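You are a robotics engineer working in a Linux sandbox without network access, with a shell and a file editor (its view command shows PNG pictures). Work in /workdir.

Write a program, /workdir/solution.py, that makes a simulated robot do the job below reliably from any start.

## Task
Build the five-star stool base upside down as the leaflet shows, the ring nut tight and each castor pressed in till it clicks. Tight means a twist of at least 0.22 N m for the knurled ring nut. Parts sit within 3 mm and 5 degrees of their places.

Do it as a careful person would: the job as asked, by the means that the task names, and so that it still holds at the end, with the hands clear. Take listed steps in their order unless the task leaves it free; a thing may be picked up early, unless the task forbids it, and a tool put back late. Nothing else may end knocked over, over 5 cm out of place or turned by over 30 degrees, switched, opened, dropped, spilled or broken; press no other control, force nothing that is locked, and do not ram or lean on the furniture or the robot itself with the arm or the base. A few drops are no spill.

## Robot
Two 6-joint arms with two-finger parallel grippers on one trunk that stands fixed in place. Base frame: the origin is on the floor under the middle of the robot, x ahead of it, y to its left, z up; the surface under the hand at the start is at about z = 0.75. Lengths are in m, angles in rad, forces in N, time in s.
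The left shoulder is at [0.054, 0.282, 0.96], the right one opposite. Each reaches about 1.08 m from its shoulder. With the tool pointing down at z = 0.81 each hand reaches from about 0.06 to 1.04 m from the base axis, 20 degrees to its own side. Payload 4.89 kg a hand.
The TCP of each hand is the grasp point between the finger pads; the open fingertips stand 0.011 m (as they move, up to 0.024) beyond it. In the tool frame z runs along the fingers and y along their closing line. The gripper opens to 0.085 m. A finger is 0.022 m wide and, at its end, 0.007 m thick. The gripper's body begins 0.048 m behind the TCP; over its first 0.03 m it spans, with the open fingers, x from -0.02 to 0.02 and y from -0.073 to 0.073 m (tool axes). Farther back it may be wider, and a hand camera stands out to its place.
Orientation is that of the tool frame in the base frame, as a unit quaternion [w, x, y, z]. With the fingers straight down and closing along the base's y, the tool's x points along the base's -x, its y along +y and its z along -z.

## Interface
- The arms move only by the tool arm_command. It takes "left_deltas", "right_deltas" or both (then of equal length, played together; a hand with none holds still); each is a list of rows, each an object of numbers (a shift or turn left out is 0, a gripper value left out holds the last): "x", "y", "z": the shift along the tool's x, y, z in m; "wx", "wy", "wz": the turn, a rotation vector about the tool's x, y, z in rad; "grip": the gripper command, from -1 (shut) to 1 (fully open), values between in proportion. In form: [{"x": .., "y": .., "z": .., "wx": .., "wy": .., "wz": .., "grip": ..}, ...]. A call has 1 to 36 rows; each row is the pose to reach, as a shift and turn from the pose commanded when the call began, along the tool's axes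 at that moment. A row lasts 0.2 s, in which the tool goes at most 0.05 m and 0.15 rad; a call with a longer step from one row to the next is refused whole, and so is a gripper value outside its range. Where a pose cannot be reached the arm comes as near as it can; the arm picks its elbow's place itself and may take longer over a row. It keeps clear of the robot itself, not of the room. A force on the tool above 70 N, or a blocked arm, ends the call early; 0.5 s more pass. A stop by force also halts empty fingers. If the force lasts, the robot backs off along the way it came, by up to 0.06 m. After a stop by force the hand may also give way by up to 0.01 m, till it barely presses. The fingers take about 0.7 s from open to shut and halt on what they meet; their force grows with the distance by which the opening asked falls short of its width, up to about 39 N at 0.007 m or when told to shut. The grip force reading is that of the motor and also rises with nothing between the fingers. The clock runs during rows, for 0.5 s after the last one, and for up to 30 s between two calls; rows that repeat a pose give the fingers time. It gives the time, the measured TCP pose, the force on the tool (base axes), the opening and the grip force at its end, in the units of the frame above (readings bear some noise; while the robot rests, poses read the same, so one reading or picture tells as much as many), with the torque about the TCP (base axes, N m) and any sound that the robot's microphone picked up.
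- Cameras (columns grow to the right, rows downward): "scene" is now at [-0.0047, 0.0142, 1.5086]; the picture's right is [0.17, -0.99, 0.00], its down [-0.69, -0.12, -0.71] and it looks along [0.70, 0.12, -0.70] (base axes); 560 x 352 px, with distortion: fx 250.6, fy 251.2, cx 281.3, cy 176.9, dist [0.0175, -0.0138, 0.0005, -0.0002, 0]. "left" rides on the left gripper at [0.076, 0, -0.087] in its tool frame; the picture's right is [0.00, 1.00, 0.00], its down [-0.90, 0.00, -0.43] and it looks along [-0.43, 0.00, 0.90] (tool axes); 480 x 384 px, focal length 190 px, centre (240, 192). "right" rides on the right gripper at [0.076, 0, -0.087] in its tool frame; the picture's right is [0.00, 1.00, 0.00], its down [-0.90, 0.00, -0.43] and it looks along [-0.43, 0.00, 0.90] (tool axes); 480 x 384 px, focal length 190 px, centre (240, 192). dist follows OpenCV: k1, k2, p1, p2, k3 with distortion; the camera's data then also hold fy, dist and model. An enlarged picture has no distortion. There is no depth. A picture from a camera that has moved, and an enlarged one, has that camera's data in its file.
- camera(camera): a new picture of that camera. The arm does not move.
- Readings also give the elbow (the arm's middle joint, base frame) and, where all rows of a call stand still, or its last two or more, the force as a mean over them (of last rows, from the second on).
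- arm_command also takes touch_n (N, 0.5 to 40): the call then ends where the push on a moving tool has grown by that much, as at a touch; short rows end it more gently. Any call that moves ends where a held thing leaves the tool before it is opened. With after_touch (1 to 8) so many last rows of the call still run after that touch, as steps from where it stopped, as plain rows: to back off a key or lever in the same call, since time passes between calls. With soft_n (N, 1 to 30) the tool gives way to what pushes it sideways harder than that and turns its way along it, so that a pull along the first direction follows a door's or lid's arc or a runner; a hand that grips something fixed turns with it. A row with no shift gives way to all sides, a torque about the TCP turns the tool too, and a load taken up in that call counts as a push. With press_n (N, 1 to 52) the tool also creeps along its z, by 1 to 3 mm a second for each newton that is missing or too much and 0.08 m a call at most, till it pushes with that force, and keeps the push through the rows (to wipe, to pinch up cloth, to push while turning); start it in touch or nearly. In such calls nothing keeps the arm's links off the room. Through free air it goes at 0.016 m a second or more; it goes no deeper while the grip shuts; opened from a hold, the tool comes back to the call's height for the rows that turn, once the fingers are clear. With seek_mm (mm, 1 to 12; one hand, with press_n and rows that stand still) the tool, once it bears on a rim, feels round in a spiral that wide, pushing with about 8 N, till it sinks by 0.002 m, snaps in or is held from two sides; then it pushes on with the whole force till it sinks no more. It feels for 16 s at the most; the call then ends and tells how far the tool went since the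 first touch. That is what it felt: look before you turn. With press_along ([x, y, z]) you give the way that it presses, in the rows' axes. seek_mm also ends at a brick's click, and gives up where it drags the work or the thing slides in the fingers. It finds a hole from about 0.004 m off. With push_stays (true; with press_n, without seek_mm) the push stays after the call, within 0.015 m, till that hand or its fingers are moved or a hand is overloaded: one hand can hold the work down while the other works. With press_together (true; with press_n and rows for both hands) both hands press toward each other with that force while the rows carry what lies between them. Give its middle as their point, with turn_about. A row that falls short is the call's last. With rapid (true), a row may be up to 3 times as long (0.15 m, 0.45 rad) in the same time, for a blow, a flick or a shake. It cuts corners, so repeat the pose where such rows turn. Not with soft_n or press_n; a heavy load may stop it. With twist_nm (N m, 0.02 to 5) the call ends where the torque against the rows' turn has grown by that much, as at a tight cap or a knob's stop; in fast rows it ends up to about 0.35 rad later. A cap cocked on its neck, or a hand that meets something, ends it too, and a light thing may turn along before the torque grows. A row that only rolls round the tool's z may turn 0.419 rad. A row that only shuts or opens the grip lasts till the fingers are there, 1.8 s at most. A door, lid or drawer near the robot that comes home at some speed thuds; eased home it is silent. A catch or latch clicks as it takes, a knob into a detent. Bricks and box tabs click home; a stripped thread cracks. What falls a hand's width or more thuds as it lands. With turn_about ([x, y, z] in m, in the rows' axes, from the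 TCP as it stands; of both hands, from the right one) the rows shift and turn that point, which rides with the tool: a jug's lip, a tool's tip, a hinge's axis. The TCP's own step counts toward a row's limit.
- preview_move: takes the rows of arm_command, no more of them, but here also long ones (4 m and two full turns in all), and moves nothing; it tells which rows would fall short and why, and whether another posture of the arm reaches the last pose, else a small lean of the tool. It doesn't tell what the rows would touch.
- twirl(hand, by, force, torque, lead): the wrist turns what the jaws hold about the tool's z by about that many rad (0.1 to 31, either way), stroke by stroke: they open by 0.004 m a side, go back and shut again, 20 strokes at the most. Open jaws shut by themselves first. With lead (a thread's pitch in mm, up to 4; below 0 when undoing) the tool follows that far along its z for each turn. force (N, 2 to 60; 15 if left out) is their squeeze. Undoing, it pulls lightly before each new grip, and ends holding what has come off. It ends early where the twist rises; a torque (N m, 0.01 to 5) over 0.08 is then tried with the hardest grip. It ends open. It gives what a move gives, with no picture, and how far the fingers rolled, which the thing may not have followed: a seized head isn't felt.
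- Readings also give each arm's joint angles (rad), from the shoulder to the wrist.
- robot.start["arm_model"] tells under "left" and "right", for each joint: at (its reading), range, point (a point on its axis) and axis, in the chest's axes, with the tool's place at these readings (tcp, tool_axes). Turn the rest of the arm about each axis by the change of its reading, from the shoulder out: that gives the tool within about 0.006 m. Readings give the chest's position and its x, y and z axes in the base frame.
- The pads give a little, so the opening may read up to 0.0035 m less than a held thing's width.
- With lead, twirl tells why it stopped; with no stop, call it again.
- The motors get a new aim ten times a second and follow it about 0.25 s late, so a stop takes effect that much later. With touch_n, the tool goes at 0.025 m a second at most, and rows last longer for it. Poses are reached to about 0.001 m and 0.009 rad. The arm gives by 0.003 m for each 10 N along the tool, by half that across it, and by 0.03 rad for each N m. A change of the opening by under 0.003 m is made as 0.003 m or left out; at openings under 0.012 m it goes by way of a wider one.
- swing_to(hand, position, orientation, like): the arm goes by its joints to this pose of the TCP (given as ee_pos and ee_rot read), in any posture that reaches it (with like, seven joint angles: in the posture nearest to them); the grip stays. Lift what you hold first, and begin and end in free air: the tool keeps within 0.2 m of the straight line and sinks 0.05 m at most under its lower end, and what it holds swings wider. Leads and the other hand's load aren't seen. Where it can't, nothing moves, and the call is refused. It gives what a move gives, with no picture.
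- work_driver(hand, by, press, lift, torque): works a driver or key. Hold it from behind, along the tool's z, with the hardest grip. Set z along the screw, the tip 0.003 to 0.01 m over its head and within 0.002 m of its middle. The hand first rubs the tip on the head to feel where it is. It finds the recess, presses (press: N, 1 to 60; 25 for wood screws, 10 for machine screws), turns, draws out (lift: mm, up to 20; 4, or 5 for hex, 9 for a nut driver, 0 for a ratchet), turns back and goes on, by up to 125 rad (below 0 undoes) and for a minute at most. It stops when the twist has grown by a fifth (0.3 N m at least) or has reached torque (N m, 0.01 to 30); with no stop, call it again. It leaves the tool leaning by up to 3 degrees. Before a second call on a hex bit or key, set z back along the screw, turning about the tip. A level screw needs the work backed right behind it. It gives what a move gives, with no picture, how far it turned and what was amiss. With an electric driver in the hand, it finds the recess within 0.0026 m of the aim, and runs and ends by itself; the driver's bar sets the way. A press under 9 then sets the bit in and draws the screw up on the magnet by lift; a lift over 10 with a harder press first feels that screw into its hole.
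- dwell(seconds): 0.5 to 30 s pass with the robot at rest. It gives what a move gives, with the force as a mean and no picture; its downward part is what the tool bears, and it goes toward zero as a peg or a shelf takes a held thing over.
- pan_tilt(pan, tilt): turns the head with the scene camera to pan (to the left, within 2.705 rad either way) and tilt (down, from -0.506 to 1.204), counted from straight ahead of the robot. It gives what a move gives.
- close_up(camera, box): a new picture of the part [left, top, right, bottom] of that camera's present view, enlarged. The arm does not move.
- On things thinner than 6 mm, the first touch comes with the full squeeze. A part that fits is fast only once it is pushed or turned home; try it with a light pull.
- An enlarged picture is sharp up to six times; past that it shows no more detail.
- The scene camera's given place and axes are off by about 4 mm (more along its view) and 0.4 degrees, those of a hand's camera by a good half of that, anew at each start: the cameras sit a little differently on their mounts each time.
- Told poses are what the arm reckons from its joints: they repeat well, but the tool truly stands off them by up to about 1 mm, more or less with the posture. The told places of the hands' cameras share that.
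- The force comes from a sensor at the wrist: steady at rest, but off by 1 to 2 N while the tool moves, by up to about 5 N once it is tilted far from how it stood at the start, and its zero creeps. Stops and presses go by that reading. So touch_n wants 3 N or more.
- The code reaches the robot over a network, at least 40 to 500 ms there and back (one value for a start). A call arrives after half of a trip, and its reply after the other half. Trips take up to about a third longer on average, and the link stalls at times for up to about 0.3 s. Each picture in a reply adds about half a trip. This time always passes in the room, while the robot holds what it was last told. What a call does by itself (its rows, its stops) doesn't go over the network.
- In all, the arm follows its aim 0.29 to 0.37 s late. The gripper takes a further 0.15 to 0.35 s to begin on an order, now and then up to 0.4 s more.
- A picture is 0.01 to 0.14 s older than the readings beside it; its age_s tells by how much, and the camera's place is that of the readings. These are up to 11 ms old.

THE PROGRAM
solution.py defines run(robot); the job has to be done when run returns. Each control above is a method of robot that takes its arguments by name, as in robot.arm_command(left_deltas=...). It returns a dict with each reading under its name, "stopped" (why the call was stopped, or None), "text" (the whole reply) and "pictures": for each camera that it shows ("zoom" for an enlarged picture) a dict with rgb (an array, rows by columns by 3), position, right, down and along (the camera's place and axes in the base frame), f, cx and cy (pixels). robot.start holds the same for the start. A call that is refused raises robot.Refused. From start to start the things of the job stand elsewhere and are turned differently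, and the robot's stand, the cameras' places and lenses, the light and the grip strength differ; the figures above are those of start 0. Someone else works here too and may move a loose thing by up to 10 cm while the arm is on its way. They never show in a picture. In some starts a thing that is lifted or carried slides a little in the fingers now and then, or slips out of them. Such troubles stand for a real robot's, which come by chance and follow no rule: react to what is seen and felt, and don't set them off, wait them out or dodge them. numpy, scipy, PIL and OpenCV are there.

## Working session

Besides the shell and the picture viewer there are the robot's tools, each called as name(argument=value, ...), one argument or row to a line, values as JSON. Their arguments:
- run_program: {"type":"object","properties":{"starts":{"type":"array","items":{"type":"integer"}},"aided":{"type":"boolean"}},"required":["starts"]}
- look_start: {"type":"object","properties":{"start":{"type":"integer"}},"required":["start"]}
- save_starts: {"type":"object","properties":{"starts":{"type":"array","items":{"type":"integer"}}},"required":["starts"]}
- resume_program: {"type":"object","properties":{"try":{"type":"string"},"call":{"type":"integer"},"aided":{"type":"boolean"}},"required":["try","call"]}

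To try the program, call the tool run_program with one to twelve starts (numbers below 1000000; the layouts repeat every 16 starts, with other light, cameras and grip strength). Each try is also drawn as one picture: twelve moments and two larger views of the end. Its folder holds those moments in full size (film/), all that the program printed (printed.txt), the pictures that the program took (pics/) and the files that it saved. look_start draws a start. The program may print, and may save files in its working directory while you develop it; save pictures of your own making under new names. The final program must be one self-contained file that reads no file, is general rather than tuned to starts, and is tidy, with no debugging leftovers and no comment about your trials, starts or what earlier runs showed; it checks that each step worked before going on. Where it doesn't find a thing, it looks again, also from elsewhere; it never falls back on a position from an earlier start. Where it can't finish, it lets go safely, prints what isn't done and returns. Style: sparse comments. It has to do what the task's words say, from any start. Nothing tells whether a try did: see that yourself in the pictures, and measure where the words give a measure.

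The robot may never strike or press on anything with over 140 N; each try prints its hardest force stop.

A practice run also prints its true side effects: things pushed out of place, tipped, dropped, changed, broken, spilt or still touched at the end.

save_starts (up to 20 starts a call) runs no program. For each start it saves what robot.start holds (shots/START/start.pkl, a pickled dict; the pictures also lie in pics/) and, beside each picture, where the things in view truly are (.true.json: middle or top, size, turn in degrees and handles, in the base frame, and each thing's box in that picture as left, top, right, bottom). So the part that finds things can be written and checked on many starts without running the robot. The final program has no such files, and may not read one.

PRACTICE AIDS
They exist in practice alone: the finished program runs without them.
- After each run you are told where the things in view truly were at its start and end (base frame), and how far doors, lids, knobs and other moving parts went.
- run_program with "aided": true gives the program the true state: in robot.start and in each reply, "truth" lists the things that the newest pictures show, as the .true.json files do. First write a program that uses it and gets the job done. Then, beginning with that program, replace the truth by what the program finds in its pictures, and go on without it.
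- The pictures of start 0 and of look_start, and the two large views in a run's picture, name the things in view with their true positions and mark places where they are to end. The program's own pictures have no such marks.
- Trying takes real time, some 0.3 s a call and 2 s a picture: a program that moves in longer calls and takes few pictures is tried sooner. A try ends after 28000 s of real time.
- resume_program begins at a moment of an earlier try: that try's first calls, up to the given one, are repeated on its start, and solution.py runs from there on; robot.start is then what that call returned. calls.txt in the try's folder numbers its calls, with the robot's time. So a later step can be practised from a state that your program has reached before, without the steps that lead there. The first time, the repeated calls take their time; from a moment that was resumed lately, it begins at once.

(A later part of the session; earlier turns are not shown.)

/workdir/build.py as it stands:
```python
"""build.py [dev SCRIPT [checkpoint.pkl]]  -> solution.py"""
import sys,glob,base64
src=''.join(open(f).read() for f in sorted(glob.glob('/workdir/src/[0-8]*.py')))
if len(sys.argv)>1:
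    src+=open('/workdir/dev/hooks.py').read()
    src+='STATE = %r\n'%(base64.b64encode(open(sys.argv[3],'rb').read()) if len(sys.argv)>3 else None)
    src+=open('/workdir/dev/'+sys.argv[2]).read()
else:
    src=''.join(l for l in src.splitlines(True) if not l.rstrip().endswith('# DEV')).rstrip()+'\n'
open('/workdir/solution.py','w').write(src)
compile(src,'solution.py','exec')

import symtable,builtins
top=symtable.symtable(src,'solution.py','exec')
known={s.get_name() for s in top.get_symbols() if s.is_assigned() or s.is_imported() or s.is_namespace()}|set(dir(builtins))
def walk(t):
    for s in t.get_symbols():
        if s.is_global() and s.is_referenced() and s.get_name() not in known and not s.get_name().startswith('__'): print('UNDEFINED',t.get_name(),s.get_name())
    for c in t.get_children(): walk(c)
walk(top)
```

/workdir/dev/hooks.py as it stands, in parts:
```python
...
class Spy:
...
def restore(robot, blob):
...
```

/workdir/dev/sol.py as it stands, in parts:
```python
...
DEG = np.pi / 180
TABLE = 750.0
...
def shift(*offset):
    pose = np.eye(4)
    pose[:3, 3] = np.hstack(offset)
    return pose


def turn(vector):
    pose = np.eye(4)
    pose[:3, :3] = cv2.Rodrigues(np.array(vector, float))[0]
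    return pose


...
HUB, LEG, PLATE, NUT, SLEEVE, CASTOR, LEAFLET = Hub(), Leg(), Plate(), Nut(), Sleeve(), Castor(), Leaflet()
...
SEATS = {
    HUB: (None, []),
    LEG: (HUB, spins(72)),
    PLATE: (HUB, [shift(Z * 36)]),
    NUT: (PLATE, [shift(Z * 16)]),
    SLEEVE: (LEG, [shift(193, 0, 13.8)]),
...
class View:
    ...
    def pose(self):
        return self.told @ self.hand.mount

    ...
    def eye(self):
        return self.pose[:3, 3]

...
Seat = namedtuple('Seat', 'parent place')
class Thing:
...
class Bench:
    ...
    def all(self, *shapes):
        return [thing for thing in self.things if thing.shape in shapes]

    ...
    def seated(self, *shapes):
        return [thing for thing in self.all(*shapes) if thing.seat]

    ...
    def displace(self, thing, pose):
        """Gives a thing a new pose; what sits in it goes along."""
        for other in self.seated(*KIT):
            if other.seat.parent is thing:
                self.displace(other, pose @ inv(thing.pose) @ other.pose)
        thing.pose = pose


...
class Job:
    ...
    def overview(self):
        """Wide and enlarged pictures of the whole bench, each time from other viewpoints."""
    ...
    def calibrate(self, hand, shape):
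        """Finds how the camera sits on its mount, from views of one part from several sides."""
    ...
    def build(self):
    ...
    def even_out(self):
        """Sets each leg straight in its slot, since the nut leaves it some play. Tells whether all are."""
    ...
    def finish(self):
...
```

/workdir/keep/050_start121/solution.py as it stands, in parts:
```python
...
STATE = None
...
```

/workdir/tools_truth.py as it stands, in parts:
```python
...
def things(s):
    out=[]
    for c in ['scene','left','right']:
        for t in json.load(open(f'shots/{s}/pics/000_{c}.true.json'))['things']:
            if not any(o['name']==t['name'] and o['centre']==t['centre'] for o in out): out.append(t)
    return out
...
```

```bash
cd /workdir/dev; cat rs.py; sed -n 1,9p hooks.py; sed -n 408,413p ../runs/065_start162/calls.txt
cat > r162.py <<'EOF'
def run(robot):
    job = restore(Spy(robot), STATE); B = job.bench
    hub = B.seated(HUB)[0]
    y = np.arctan2(hub.pose[1, 0], hub.pose[0, 0]) / DEG
    B.displace(hub, shift(716, 130, TABLE) @ turn(Z * (y + (4 - y + 36) % 72 - 36) * DEG))
    for t in B.all(SLEEVE): B.things.remove(t)
    for leg in B.seated(LEG):
        if leg.pose[0, 0] < 0.9:
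            t = Thing(SLEEVE, leg.pose @ SEATS[SLEEVE][1][0]); t.seat, t.home = Seat(leg, SEATS[SLEEVE][1][0]), True; B.things.append(t)
    for h in job.hands: h.mount = np.eye(4); h.parked = abs(h.pose[1, 3]) > 560
    job.overview()
    job.calibrate(job.right, CASTOR); job.calibrate(job.left, CASTOR)
    done = job.build() and job.even_out(); job.finish(); print('done', done)
EOF
cd ..; python3 build.py dev r162.py runs/049_start114/cp286.pkl
```

```text
BLOB='gASVFB0AAAAAAAB9lCiMBnRoaW5nc5RdlCgojAlsZWcgYm9hcmSUjBZudW1weS5fY29yZS5tdWx0aWFycmF5lIwMX3JlY29uc3RydWN0lJOUjAVudW1weZSMB25kYXJyYXmUk5RLAIWUQwFilIeUUpQoSwFLBEsEhpRoB4wFZHR5cGWUk5SMAmY4lImIh5RSlChLA4wBPJROTk5K/////0r/////SwB0lGKJQ4A31gNX7P/vP6lawPdfvHG/BoH1j2mRwz7fw3PAtBGIQBDV5PdfvHE/3icEV+z/7z+QeFDFkq6tvnIjFsoOvn1ANQX8zSOJw777G2oRRAWuPoKS/////+8/AAAAAABwh0AAAAAAAAAAAAAAAAAAAAAAAAAAAAAAAAAAAAAAAADwP5R0lGJOfZSMBGhvbWWUiXN0lCiMDGNhc3RvciBib2FyZJRoBmgJSwCFlGgLh5RSlChLAUsESwSGlGgTiUOAXCzJ4///7z9AdITeJz81v2rQLyiyzLA+bjEbz0S2h0DovW7fJz81P9kxyeP//+8/yA6Q0e3jq75STcCs2fRqwOpnZ8+Jy7C+P2MvmLfmqz404v/////vPwAAAAAAcIdAAAAAAAAAAAAAAAAAAAAAAAAAAAAAAAAAAAAAAAAA8D+UdJRiTn2UaBmJc3SUKIwHbGVhZmxldJRoBmgJSwCFlGgLh5RSlChLAUsESwSGlGgTiUOAGNEAoi/s7z9dtnK/W8uxv44W4P+e0DA+lF8DJTnvkEAttnK/W8uxP/DQAKIv7O8/nAS9/A//eD4Cxbbr1epTQL3+lgh1SUa+FIatZ+LceL7X///////vPwAAAAAAcIdAAAAAAAAAAAAAAAAAAAAAAAAAAAAAAAAAAAAAAAAA8D+UdJRiTn2UaBmJc3SUKIwDbGVnlGgGaAlLAIWUaAuHlFKUKEsBSwRLBIaUaBOJQ4AKP26Ync/pvw7IsqdX6uK/bECewxnK+j75kf0zVXCGQK511KdX6uI/QZaMmJ3P6b9yJw92Cw3GPvDVGO8TcWBAXlkZH5n68z7EUFP6BQ/yPpar0v///+8/UeWkF75qh0AAAAAAAAAAAAAAAAAAAAAAAAAAAAAAAAAAAAAAAADwP5R0lGJLCGgGaAlLAIWUaAuHlFKUKEsBSwRLBIaUaBOJQ4Cn9Jebd+Ppv19adQQjz+K/AAAAAAAAAAAAAAAAAAAAAF9adQQjz+I/p/SXm3fj6b8AAAAAAAAAAAAAAAAAAAAAAAAAAAAAAAAAAAAAAAAAAAAAAAAAAPA/AAAAAAAAAAAAAAAAAAAAAAAAAAAAAAAAAAAAAAAAAAAAAAAAAADwP5R0lGKGlH2UaBloBIwGc2NhbGFylJOUaBCMAmIxlImIh5RSlChLA4wBfJROTk5K/////0r/////SwB0lGJDAQGUhpRSlHN0lChoLWgGaAlLAIWUaAuHlFKUKEsBSwRLBIaUaBOJQ4AcbaLI8mbUPyscAHuaVO6/IlZvS8p1yT7rmb7UR3WGQK+m73qaVO4/+C6IyPJm1D8SxlgV4RLyvsCdZFpYRWBAM1FKYsMd8D5bvX5rYY7hPlbz6v///+8/TB4wgSNsh0AAAAAAAAAAAAAAAAAAAAAAAAAAAAAAAAAAAAAAAADwP5R0lGJLCGgGaAlLAIWUaAuHlFKUKEsBSwRLBIaUaBOJQ4BQ6S8378bTP/9URBMOb+6/AAAAAAAAAAAAAAAAAAAAAP9URBMOb+4/UOkvN+/G0z8AAAAAAAAAAAAAAAAAAAAAAAAAAAAAAAAAAAAAAAAAAAAAAAAAAPA/AAAAAAAAAAAAAAAAAAAAAAAAAAAAAAAAAAAAAAAAAAAAAAAAAADwP5R0lGKGlH2UaBloRXN0lChoLWgGaAlLAIWUaAuHlFKUKEsBSwRLBIaUaBOJQ4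Bb6HZ8pf/vP+BP3AwNB4M/tUoesPRFyr6Hy3EAN3KGQBOomgwNB4O//zJ3fKX/7z8UMDfFGwvEPoaGpN1mK2BAGzG+a1Z1yj5RNWLGZczDvvPu/v///+8/X5AVR3drh0AAAAAAAAAAAAAAAAAAAAAAAAAAAAAAAAAAAAAAAADwP5R0lGJLCGgGaAlLAIWUaAuHlFKUKEsBSwRLBIaUaBOJQ4AAAAAAAADwPwAAAAAAAAAAAAAAAAAAAAAAAAAAAAAAAAAAAAAAAAAAAAAAAAAA8D8AAAAAAAAAAAAAAAAAAAAAAAAAAAAAAAAAAAAAAAAAAAAAAAAAAPA/AAAAAAAAAAAAAAAAAAAAAAAAAAAAAAAAAAAAAAAAAAAAAAAAAADwP5R0lGKGlH2UaBloRXN0lChoLWgGaAlLAIWUaAuHlFKUKEsBSwRLBIaUaBOJQ4BopOybzRXqv4UcsCUVieI/gbkEDqaY6D6ztCxHPWGGQOafoyUVieK/CQD4m80V6r/KyyQfT83lPolykLiVY2BA0ihpg9VW8D7SC3BWfzO8PrEe7////+8/VgV6xOJqh0AAAAAAAAAAAAAAAAAAAAAAAAAAAAAAAAAAAAAAAADwP5R0lGJLCGgGaAlLAIWUaAuHlFKUKEsBSwRLBIaUaBOJQ4Cp9Jebd+Ppv1xadQQjz+I/AAAAAAAAAAAAAAAAAAAAAFxadQQjz+K/qfSXm3fj6b8AAAAAAAAAAAAAAAAAAAAAAAAAAAAAAAAAAAAAAAAAAPv//////+8/AAAAAAAAAAAAAAAAAAAAAAAAAAAAAAAAAAAAAAAAAAAAAAAAAADwP5R0lGKGlH2UaBloRXN0lChoLWgGaAlLAIWUaAuHlFKUKEsBSwRLBIaUaBOJQ4DcTNk4tzbTPx9hMu0dhu4/Am+66/lp1z6gDhzIal6GQFp57ewdhu6/7hl2OLc20z+PBwv9wTECP59o/hDRI2BA/tDx6Pd5AD/yfLVQBoLwvoMZq////+8/Q31ENUdvh0AAAAAAAAAAAAAAAAAAAAAAAAAAAAAAAAAAAAAAAADwP5R0lGJLCGgGaAlLAIWUaAuHlFKUKEsBSwRLBIaUaBOJQ4BM6S8378bTPwBVRBMOb+4/AAAAAAAAAAAAAAAAAAAAAABVRBMOb+6/TOkvN+/G0z8AAAAAAAAAAAAAAAAAAAAAAAAAAAAAAAAAAAAAAAAAAAAAAAAAAPA/AAAAAAAAAAAAAAAAAAAAAAAAAAAAAAAAAAAAAAAAAAAAAAAAAADwP5R0lGKGlH2UaBloRXN0lCiMA2h1YpRoBmgJSwCFlGgLh5RSlChLAUsESwSGlGgTiUOAslfDvUj/7z/vTktH8xKLP9KzdFeQ5dU+6bsfSnxshkCM709J8xKLvxY1vL1I/+8/bfqNrhHe5z6+bizqHExgQNqLBeeGQ9W+gVz6UZYC6L7dOfX////vPwP28SHcaIdAAAAAAAAAAAAAAAAAAAAAAAAAAAAAAAAAAAAAAAAA8D+UdJRiTmgGaAlLAIWUaAuHlFKUKEsBSwRLBIaUaBOJQ4AAAAAAAADwPwAAAAAAAAAAAAAAAAAAAACmesfH/FOGQAAAAAAAAAAAAAAAAAAA8D8AAAAAAAAAAMn8tfOhQ2BAAAAAAAAAAAAAAAAAAAAAAAAAAAAAAPA/AAAAAABwh0AAAAAAAAAAAAAAAAAAAAAAAAAAAAAAAAAAAAAAAADwP5R0lGKGlH2UaBmIc3SUKIwGY2FzdG9ylGgGaAlLAIWUaAuHlFKUKEsBSwRLBIaUaBOJQ4ChSZtGViPTP3xvwYgmie4/YdAwtBYoWL8HqlTZajKIQFD8begoie6/bm1KkFUj0z+wybiKHj82v3J+pDOrl0vAzvp+vripHj+j84Iw4bZYPxXThpn9/+8/rWm7DE78h0AAAAAAAAAAAAAAAAAAAAAAAAAAAAAAAAAAAAAAAADwP5R0lGJLEWgGaAlLAIWUaAuHlFKUKEsBSwRLBIaUaBOJQ4AAAAAAAADwPwAAAAAAAAAAAAAAAAAAAAAAAAAAAAAAAAAAAAAAAAAAAAAAAAAA8D8AAAAAAAAAAAAAAAAAAAAAAAAAAAAAAAAAAAAAAAAAAAAAAAAAAPA/mpmZmZmZEUAAAAAAAAAAAAAAAAAAAAAAAAAAAAAAAAAAAAAAAADwP5R0lGKGlH2UaBmIc3SUKGiTaAZoCUsAhZRoC4eUUpQoSwFLBEsEhpRoE4lDgOvt5t5QCuq/y4q98CiZ4j/awWndk0VlvznB6mjedYFAT/ArageZ4r/y+yr+UArqv2VGbabuknS//gocFFFcM0BMLZzx0Jx0v/1RkNsqH2W/Q9Ffed7/7z+6pdobhfeHQAAAAAAAAAAAAAAAAAAAAA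AAAAAAAAAAAAAAAAAAAPA/lHSUYksQaJyGlH2UaBmIc3SUKIwPcmV0YWluaW5nIHBsYXRllGgGaAlLAIWUaAuHlFKUKEsBSwRLBIaUaBOJQ4D74kGrN5PrP6wZDHp6POA/AufMUpcR9L3zHtUpO26GQDoyC3p6POC/BVpAqzeT6z/rJVuR3VrVPkUEQoQAM2BARiFWISCsxT5kVgfIwGbSvvU3/v///+8/LR+WfluIiEAAAAAAAAAAAAAAAAAAAAAAAAAAAAAAAAAAAAAAAADwP5R0lGJLCGgGaAlLAIWUaAuHlFKUKEsBSwRLBIaUaBOJQ4AAAAAAAADwPwAAAAAAAAAAAAAAAAAAAAAAAAAAAAAAAAAAAAAAAAAAAAAAAAAA8D8AAAAAAAAAAAAAAAAAAAAAAAAAAAAAAAAAAAAAAAAAAAAAAAAAAPA/AAAAAAAAQkAAAAAAAAAAAAAAAAAAAAAAAAAAAAAAAAAAAAAAAADwP5R0lGKGlH2UaBloRXN0lCiMCHJpbmcgbnV0lGgGaAlLAIWUaAuHlFKUKEsBSwRLBIaUaBOJQ4DtceZj0NjuP5VCjD+HBtE/5WIfkHXzpj4LtadHDGyGQPlejD+HBtG/QHDmY9DY7j+Pfs07gbWjPnH9l2/XRWBAAjNcCIbhoL40H043tRqpvq3x/////+8/rLgWFxIEiUAAAAAAAAAAAAAAAAAAAAAAAAAAAAAAAAAAAAAAAADwP5R0lGJLC2gGaAlLAIWUaAuHlFKUKEsBSwRLBIaUaBOJQ4AAAAAAAADwPwAAAAAAAAAAAAAAAAAAAAAAAAAAAAAAAAAAAAAAAAAAAAAAAAAA8D8AAAAAAAAAAAAAAAAAAAAAAAAAAAAAAAAAAAAAAAAAAAAAAAAAAPA/AAAAAAAAMEAAAAAAAAAAAAAAAAAAAAAAAAAAAAAAAAAAAAAAAADwP5R0lGKGlH2UaBloRXN0lCiMBnNsZWV2ZZRoBmgJSwCFlGgLh5RSlChLAUsESwSGlGgTiUOA0WzmTZ9j6z9qkHohRozgv4uKFvRKs90+yZjFHbGHjECFs3shRozgP/236U2fY+s/LtBHOJErqT6DPMXRATxgQKDiKJVBDNu+b/XdSuZUyT7/g/z////vP5WFXDuq1IdAAAAAAAAAAAAAAAAAAAAAAAAAAAAAAAAAAAAAAAAA8D+UdJRiSwVoBmgJSwCFlGgLh5RSlChLAUsESwSGlGgTiUOAAAAAAAAA8D8AAAAAAAAAAAAAAAAAAAAAAAAAAAAgaEAAAAAAAAAAAAAAAAAAAPA/AAAAAAAAAAAAAAAAAAAAAAAAAAAAAAAAAAAAAAAAAAAAAAAAAADwP5qZmZmZmStAAAAAAAAAAAAAAAAAAAAAAAAAAAAAAAAAAAAAAAAA8D+UdJRihpR9lGgZaEVzdJQoaMxoBmgJSwCFlGgLh5RSlChLAUsESwSGlGgTiUOAOlHhxzAg6D/IZhEqxwXlv9jouaZZVuA+Q3SkucmHgUDkPxMqxwXlP50j5ccwIOg/Wkgk/vSCsT54DCJ3FrFuQPJaKourgtu+8kRsqkYq0j47wfv////vP6Ri54mr14dAAAAAAAAAAAAAAAAAAAAAAAAAAAAAAAAAAAAAAAAA8D+UdJRiSwNo1YaUfZRoGWhFc3SUKGjMaAZoCUsAhZRoC4eUUpQoSwFLBEsEhpRoE4lDgPSMeMvdJM6/JUqHMpgZ77+77DzItFblPu6CgRB9YIhAlAiNMpgZ7z+55IvL3STOv8V0p3bCE8S+FROLyOWKc0A08Aofic7TPgkapuF1juM+4n34////7z+Ep6c+odWHQAAAAAAAAAAAAAAAAAAAAAAAAAAAAAAAAAAAAAAAAPA/lHSUYksEaNWGlH2UaBloRXN0lChozGgGaAlLAIWUaAuHlFKUKEsBSwRLBIaUaBOJQ4CyFYe0Tw3uP6Orm60l/dW/xwqyi9Ro2T6TFt2W9XGBQG7Klq0l/dU/FpyJtE8N7j/RXjZhRdPPPju1HtPbIDVALmfIenNU3b45f4Da/9q4viR9/P///+8/QQ8x6FHUh0AAAAAAAAAAAAAAAAAAAAAAAAAAAAAAAAAAAAAAAADwP5R0lGJLBmjVhpR9lGgZaEVzdJQoaMxoBmgJSwCFlGgLh5RSlChLAUsESwSGlGgTiUOA6L6xADn47z9bOqJ8FE6mv6HAOXGyBOA+xA/yf6EtiEA8c7p7FE6mP/jsqQA5+O8/T2xX6yQ77D7++e4daaNLwPJDPIemO+G+LdP4ZaOB676uie/////vP6CAutka2YdAAAAAAAAAAAAAAAAAAAAAAAAAAAAAAAAAAAAAAAAA8D+UdJRiSwdo1YaUfZRoGWhFc3SUKGiTaAZoCUsAhZRoC4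eUUpQoSwFLBEsEhpRoE4lDgEVTian1/+8/8aCQQzfOYz8f1knEe2lgP3yMndomgYxA0ps2d5nWY7/oHfys9f/vP6vrCbqZWGA/9OOtNgYDYEDMsuCGWF9gv/3dzCPBYmC/eKTLnff/7z+9jCpu3feHQAAAAAAAAAAAAAAAAAAAAAAAAAAAAAAAAAAAAAAAAPA/lHSUYksNaJyGlH2UaBmIc3SUKGiTaAZoCUsAhZRoC4eUUpQoSwFLBEsEhpRoE4lDgM8mmkpiB6E/3ECqrkDF7j9My7NpwnDRv7JH1nDq0o9AlOfb6Xqnv7/8HswCxpHRP/7VYRXfg+4/yNj5PK6qMcBD2sgwkbzvP/d5ATOrNmA/u4hbA0FjwD8W8TsjC5SHQAAAAAAAAAAAAAAAAAAAAAAAAAAAAAAAAAAAAAAAAPA/lHSUYk59lGgZiXN0lChok2gGaAlLAIWUaAuHlFKUKEsBSwRLBIaUaBOJQ4BYc5CacOPpvywa1jMmz+K/BGfY638qX7+ONWt2YIOBQCwa1jMmz+I/oIVuzHTj6b8kLUcwxEBEP48YxWUhtW5ABGfY638qX78kLUcwxEBEv7jtIc77/+8/15Uavd76h0AAAAAAAAAAAAAAAAAAAAAAAAAAAAAAAAAAAAAAAADwP5R0lGJLDmichpR9lGgZiHN0lGWMBWhhbmRzlF2UKChoBmgJSwCFlGgLh5RSlChLAUsESwSGlGgTiUOAtUPzLvr/7z+OqI/vDcdiP3eKa4n8vEG/hImz4Z8L8D9TT1fMUMBiv5elb3PW/+8/vmE1OawEeD9PtI2ZHKbov5xZhMSlLUI/1Bx6PlsDeL+ZCjyj2//vPzECSuK5bApAAAAAAAAAAAAAAAAAAAAAAAAAAAAAAAAAAAAAAAAA8D+UdJRiaAZoCUsAhZRoC4eUUpQoSwFLAoWUaBOJQxCgR+F6FGlzv65H4XokWKC/lHSUYohoBmgJSwCFlGgLh5RSlChLAUsESwSGlGgTiUOA6Y+iNunPSD8XMyTs7OPsv4tOD1lQhdu//CRco3nZUkCAPncE///vP65oU3D+5U4/1DpvmjOvLL9AXoCdEdDwvwBi4C3LwkM/nNrNzk6F27/v7WCI7ePsP2BmZmZmplXAAAAAAAAAAAAAAAAAAAAAAAAAAAAAAAAAAAAAAAAA8D+UdJRifZQojAhwb3NpdGlvbpRoBmgJSwCFlGgLh5RSlChLAUsDhZRoE4lDGJvmHafoSN4/2T15WKg1vT+dEaW9wRfzP5R0lGKMBXJpZ2h0lGgGaAlLAIWUaAuHlFKUKEsBSwOFlGgTiUMYYTJVMCqpUz8AAAAAAADwP2EyVTAqqUO/lHSUYowEZG93bpRoBmgJSwCFlGgLh5RSlChLAUsDhZRoE4lDGIiFWtO84+w/kst/SL99Tb+F61G4HoXbP5R0lGKMBWFsb25nlGgGaAlLAIWUaAuHlFKUKEsBSwOFlGgTiUMYhetRuB6F2z8vbqMBvAVSv4iFWtO84+y/lHSUYowBZpRHQGfGZmZmZmaMAmN4lEdAbgAAAAAAAIwCY3mUR0BoAAAAAAAAjAVhZ2Vfc5RHP7lYEGJN0vJ1dJQoaAZoCUsAhZRoC4eUUpQoSwFLBEsEhpRoE4lDgD5Dg3n7/+8/fm4moJC9YD/GV5vTjH84P4ObzaoKEfK/L5WneaC9YL/S8lSd+//vP6VH5nJ9mxQ/5MmF/bpmtT+G3JGD13w4v330TFO+zhS/kbbU2P//7z8HyN3byQMaQAAAAAAAAAAAAAAAAAAAAAAAAAAAAAAAAAAAAAAAAPA/lHSUYmgGaAlLAIWUaAuHlFKUKEsBSwKFlGgTiUMQAIbrUbjeNz+uR+F69Oumv5R0lGKIaAZoCUsAhZRoC4eUUpQoSwFLBEsEhpRoE4lDgPWQFZzIjiq//omF0dHi7L+mc5Y794nbv5hJHaE+IFNAbNTaV/7/7z/qi7rfRv82P4x2WLioxlO/AIt3M/DC/j8idAugUVNUP5XULNX2idu/OJN6LNDi7D+w6RWS9PJVwAAAAAAAAAAAAAAAAAAAAAAAAAAAAAAAAAAAAAAAAPA/lHSUYn2UKIwIcG9zaXRpb26UaAZoCUsAhZRoC4eUUpQoSwFLA4WUaBOJQxjyQc9m1efaPx04Z0Rpb9C/0NVW7C+78j+UdJRijAVyaWdodJRoBmgJSwCFlGgLh5RSlChLAUsDhZRoE4lDGC9uowG8BWI/AAAAAAAA8D8tQxzr4jZKP5R0lGKMBGRvd26UaAZoCUsAhZRoC4eUUpQoSwFLA4WUaBOJQxilLEMc6+LsP0hQ/Bhz12K/0gDeAgmK2z+UdJRijAVhbG9uZ5RoBmgJSwCFlGgLh5RSlChLAUsDhZRoE4lDGN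IA3gIJits/YTJVMCqpM7+lLEMc6+Lsv5R0lGJqSwEAAEdAZ8ZmZmZmZowCY3iUR0BuAAAAAAAAjAJjeZRHQGgAAAAAAACMBWFnZV9zlEc/t87ZFocrAnV0lGWMBHNpdGWUaAZoCUsAhZRoC4eUUpQoSwFLBEsEhpRoE4lDgAAAAAAAAPA/AAAAAAAAAAAAAAAAAAAAAKZ6x8f8U4ZAAAAAAAAAAAAAAAAAAADwPwAAAAAAAAAAyfy186FDYEAAAAAAAAAAAAAAAAAAAAAAAAAAAAAA8D8AAAAAAHCHQAAAAAAAAAAAAAAAAAAAAAAAAAAAAAAAAAAAAAAAAPA/lHSUYowFcG9zZXOUXZQoaAZoCUsAhZRoC4eUUpQoSwFLBEsEhpRoE4lDgFhzkJpw4+k/LBrWMybP4r8EZ9jrfypfPwAAAAAAeIFALBrWMybP4r+ghW7MdOPpvyQtRzDEQES/zczMzMzMbkAEZ9jrfypfPyQtRzDEQES/uO0hzvv/779mZmZmZgqLQAAAAAAAAAAAAAAAAAAAAAAAAAAAAAAAAAAAAAAAAPA/lHSUYomGlGgGaAlLAIWUaAuHlFKUKEsBSwRLBIaUaBOJQ4Biz5cdrP/vv2ntflk4YoA/ae1+WThicL+amZmZmXl5QGntflk4YoA/tHJ55Lz/7z+h3lKj4cbwPs3MzMzMZIPAae1+WThicD+h3lKj4cbwvq5cHjnv/++/zczMzMz8kUAAAAAAAAAAAAAAAAAAAAAAAAAAAAAAAAAAAAAAAADwP5R0lGKIhpRljARjYWxslE0gAnUu'
def run(robot):
    job = restore(Spy(robot), BLOB); state = pickle.loads(base64.b64decode(BLOB))
    job.planner.site = state['site']
    for h, q in zip(job.hands, state['poses']): h.parked = q[1]
    print(job.build() and job.even_out()); job.finish()

# DEV HOOKS
import pickle, time, base64
np.set_printoptions(precision=2, suppress=True, linewidth=200)
RECORDS, CALLS, LOG = [], [0], open('log.txt', 'w')
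SHAPES = {s.name: s for s in (*KIT, LEAFLET, LEG_BOARD, CASTOR_BOARD)}
CLOCK, TRUTH = [0], []
def log(*a):
    print(f'[{CALLS[0]} t{CLOCK[0]:.0f} c{time.process_time():.0f}]', *[round(float(x), 2) if isinstance(x, (float, np.floating)) else x for x in a], file=LOG, flush=True)
408 702.1 s arm_command
409 705.8 s arm_command
410 709.1 s arm_command
411 709.1 s close_up
412 713.4 s arm_command
413 713.4 s camera
```

resume_program(
  try="065_start162",
  call=410,
)

```text
start 162: the program crashed; ended at 804 s after 55 calls; force stops 0; side effects: none; picture: runs/066_start162/film.png
truly, at the start (base frame, m): slotted hub middle [0.727, 0.112, 0.783], turned -71.0 degrees; aluminium leg middle [0.607, 0.475, 0.777], turned -90.0 degrees; nylon sleeve middle [0.77, -0.122, 0.771], turned -25.0 degrees; aluminium leg middle [0.663, 0.475, 0.777], turned -90.0 degrees; nylon sleeve middle [0.608, -0.181, 0.771], turned 158.0 degrees; aluminium leg middle [0.719, 0.475, 0.777], turned -90.0 degrees; nylon sleeve middle [0.738, -0.186, 0.771], turned 117.0 degrees; aluminium leg middle [0.775, 0.475, 0.777], turned -90.0 degrees; nylon sleeve middle [0.982, -0.141, 0.762], turned 117.0 degrees; aluminium leg middle [0.831, 0.475, 0.777], turned -90.0 degrees; nylon sleeve middle [0.805, -0.021, 0.762], turned -22.0 degrees; retaining plate middle [0.922, 0.52, 0.767], turned -90.0 degrees; push-in castor middle [0.628, -0.287, 0.783], turned -25.0 degrees; push-in castor middle [0.636, -0.112, 0.783], turned 69.0 degrees; push-in castor middle [0.718, -0.267, 0.784], turned 172.0 degrees; push-in castor middle [0.82, -0.213, 0.803], turned -90.0 degrees
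truly, at the end (base frame, m): slotted hub middle [0.721, 0.132, 0.783], turned -52.0 degrees; aluminium leg middle [0.617, 0.195, 0.768], turned 148.0 degrees; nylon sleeve middle [0.789, -0.051, 0.776], turned -17.0 degrees; aluminium leg middle [0.748, 0.245, 0.768], turned 76.0 degrees; nylon sleeve middle [0.553, 0.235, 0.776], turned -177.0 degrees; aluminium leg middle [0.625, 0.055, 0.768], turned -140.0 degrees; nylon sleeve middle [0.803, 0.103, 0.762], turned -13.0 degrees; aluminium leg middle [0.761, 0.018, 0.768], turned -68.0 degrees; nylon sleeve middle [0.567, 0.006, 0.776], turned 131.0 degrees; aluminium leg middle [0.836, 0.136, 0.768], turned 4.0 degrees; nylon sleeve middle [0.766, 0.318, 0.776], turned -5.0 degrees; retaining plate middle [0.716, 0.13, 0.794], turned -112.0 degrees; push-in castor middle [0.628, -0.287, 0.783], turned -25.0 degrees; push-in castor middle [0.636, -0.112, 0.783], turned 69.0 degrees; push-in castor middle [0.718, -0.267, 0.784], turned 172.0 degrees; push-in castor middle [0.82, -0.213, 0.803], turned -90.0 degrees
Traceback (most recent call last):
  File "solution.py", line 2037, in run
    done = job.build() and job.even_out(); job.finish(); print('done', done)
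           ~~~~~~~~~^^
  File "solution.py", line 1931, in build
    self.advance(shape)
    ~~~~~~~~~~~~^^^^^^^
  File "solution.py", line 1918, in advance
    self.carry(shape in (HUB, LEG) and planner.in_the_way() or things)
    ~~~~~~~~~~^^^^^^^^^^^^^^^^^^^^^^^^^^^^^^^^^^^^^^^^^^^^^^^^^^^^^^^^
  File "solution.py", line 1630, in carry
    plan = self.approach(things)
  File "solution.py", line 1588, in approach
    plan = require(self.planner.plan(things) or self.planner.plan([self.search_near(things[0])]),
                   ~~~~~~~~~~~~~~~~~^^^^^^^^
  File "solution.py", line 1406, in plan
    or self.aside(things) or self.aside(self.neighbours(things)) or self.aside(things, makeshift_grips))
       ~~~~~~~~~~^^^^^^^^
  File "solution.py", line 1390, in aside
    goals = list(self.free_places(thing))
  File "solution.py", line 1358, in free_places
    spots = self.site[:3, 3] + disc(320, 20)
            ~~~~~~~~~^^^^^^^
TypeError: 'NoneType' object is not subscriptable
```

```bash
cd /workdir; sed -i 's/^    job.overview()/    job.planner.site = hub.pose.copy(); job.overview()/' dev/r162.py; python3 build.py dev r162.py runs/049_start114/cp286.pkl
```

```text
(no output)
```

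resume_program(
  try="065_start162",
  call=410,
)

```text
start 162: the program ran to its end; ended at 1329 s after 314 calls; force stops 0; side effects: none; picture: runs/067_start162/film.png
truly, at the start (base frame, m): slotted hub middle [0.727, 0.112, 0.783], turned -71.0 degrees; aluminium leg middle [0.607, 0.475, 0.777], turned -90.0 degrees; nylon sleeve middle [0.77, -0.122, 0.771], turned -25.0 degrees; aluminium leg middle [0.663, 0.475, 0.777], turned -90.0 degrees; nylon sleeve middle [0.608, -0.181, 0.771], turned 158.0 degrees; aluminium leg middle [0.719, 0.475, 0.777], turned -90.0 degrees; nylon sleeve middle [0.738, -0.186, 0.771], turned 117.0 degrees; aluminium leg middle [0.775, 0.475, 0.777], turned -90.0 degrees; nylon sleeve middle [0.982, -0.141, 0.762], turned 117.0 degrees; aluminium leg middle [0.831, 0.475, 0.777], turned -90.0 degrees; nylon sleeve middle [0.805, -0.021, 0.762], turned -22.0 degrees; retaining plate middle [0.922, 0.52, 0.767], turned -90.0 degrees; push-in castor middle [0.628, -0.287, 0.783], turned -25.0 degrees; push-in castor middle [0.636, -0.112, 0.783], turned 69.0 degrees; push-in castor middle [0.718, -0.267, 0.784], turned 172.0 degrees; push-in castor middle [0.82, -0.213, 0.803], turned -90.0 degrees
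truly, at the end (base frame, m): slotted hub middle [0.721, 0.132, 0.783], turned -52.0 degrees; aluminium leg middle [0.619, 0.197, 0.768], turned 146.0 degrees; nylon sleeve middle [0.785, -0.053, 0.776], turned -20.0 degrees; aluminium leg middle [0.751, 0.245, 0.768], turned 74.0 degrees; nylon sleeve middle [0.556, 0.239, 0.776], turned -179.0 degrees; aluminium leg middle [0.624, 0.057, 0.768], turned -142.0 degrees; aluminium leg middle [0.759, 0.018, 0.768], turned -70.0 degrees; nylon sleeve middle [0.565, 0.01, 0.776], turned 129.0 degrees; aluminium leg middle [0.838, 0.134, 0.768], turned 2.0 degrees; nylon sleeve middle [0.772, 0.318, 0.776], turned -7.0 degrees; retaining plate middle [0.717, 0.13, 0.794], turned -112.0 degrees; push-in castor middle [0.552, 0.001, 0.81], turned -143.0 degrees; push-in castor middle [0.929, 0.138, 0.81], turned 2.0 degrees; push-in castor middle [0.776, 0.333, 0.81], turned 74.0 degrees; push-in castor middle [0.79, -0.068, 0.81], turned -70.0 degrees; push-in castor middle [0.543, 0.248, 0.81], turned 146.0 degrees
done True
```

```bash
cd /workdir; python3 build.py; awk 'length>120{print FILENAME": "FNR}' solution.py; grep -c "DEV\|pickle\|open(" solution.py; diff solution.py final_064.py; cp solution.py final_068.py; rm -rf src_bak_068; cp -r src src_bak_068
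```

```text
0
292c292
<     landings = [*zip(rests, (0, 5)), *((turn(Y * 108 * DEG) @ spin, 12) for spin in spins(30)), (rests[-1], 22)]
---
>     landings = [*zip(rests, (0, 5)), *((turn(Y * 108 * DEG) @ spin, 12) for spin in spins(30, 180))]
1345c1345
<         shape, left, taken = thing.shape, self.hands[0], []
---
>         shape, left, taken = thing.shape, self.hands[0], [thing.middle]
1357d1356
<         costs[norm(spots - thing.middle, axis=1) < 60] += 40
```

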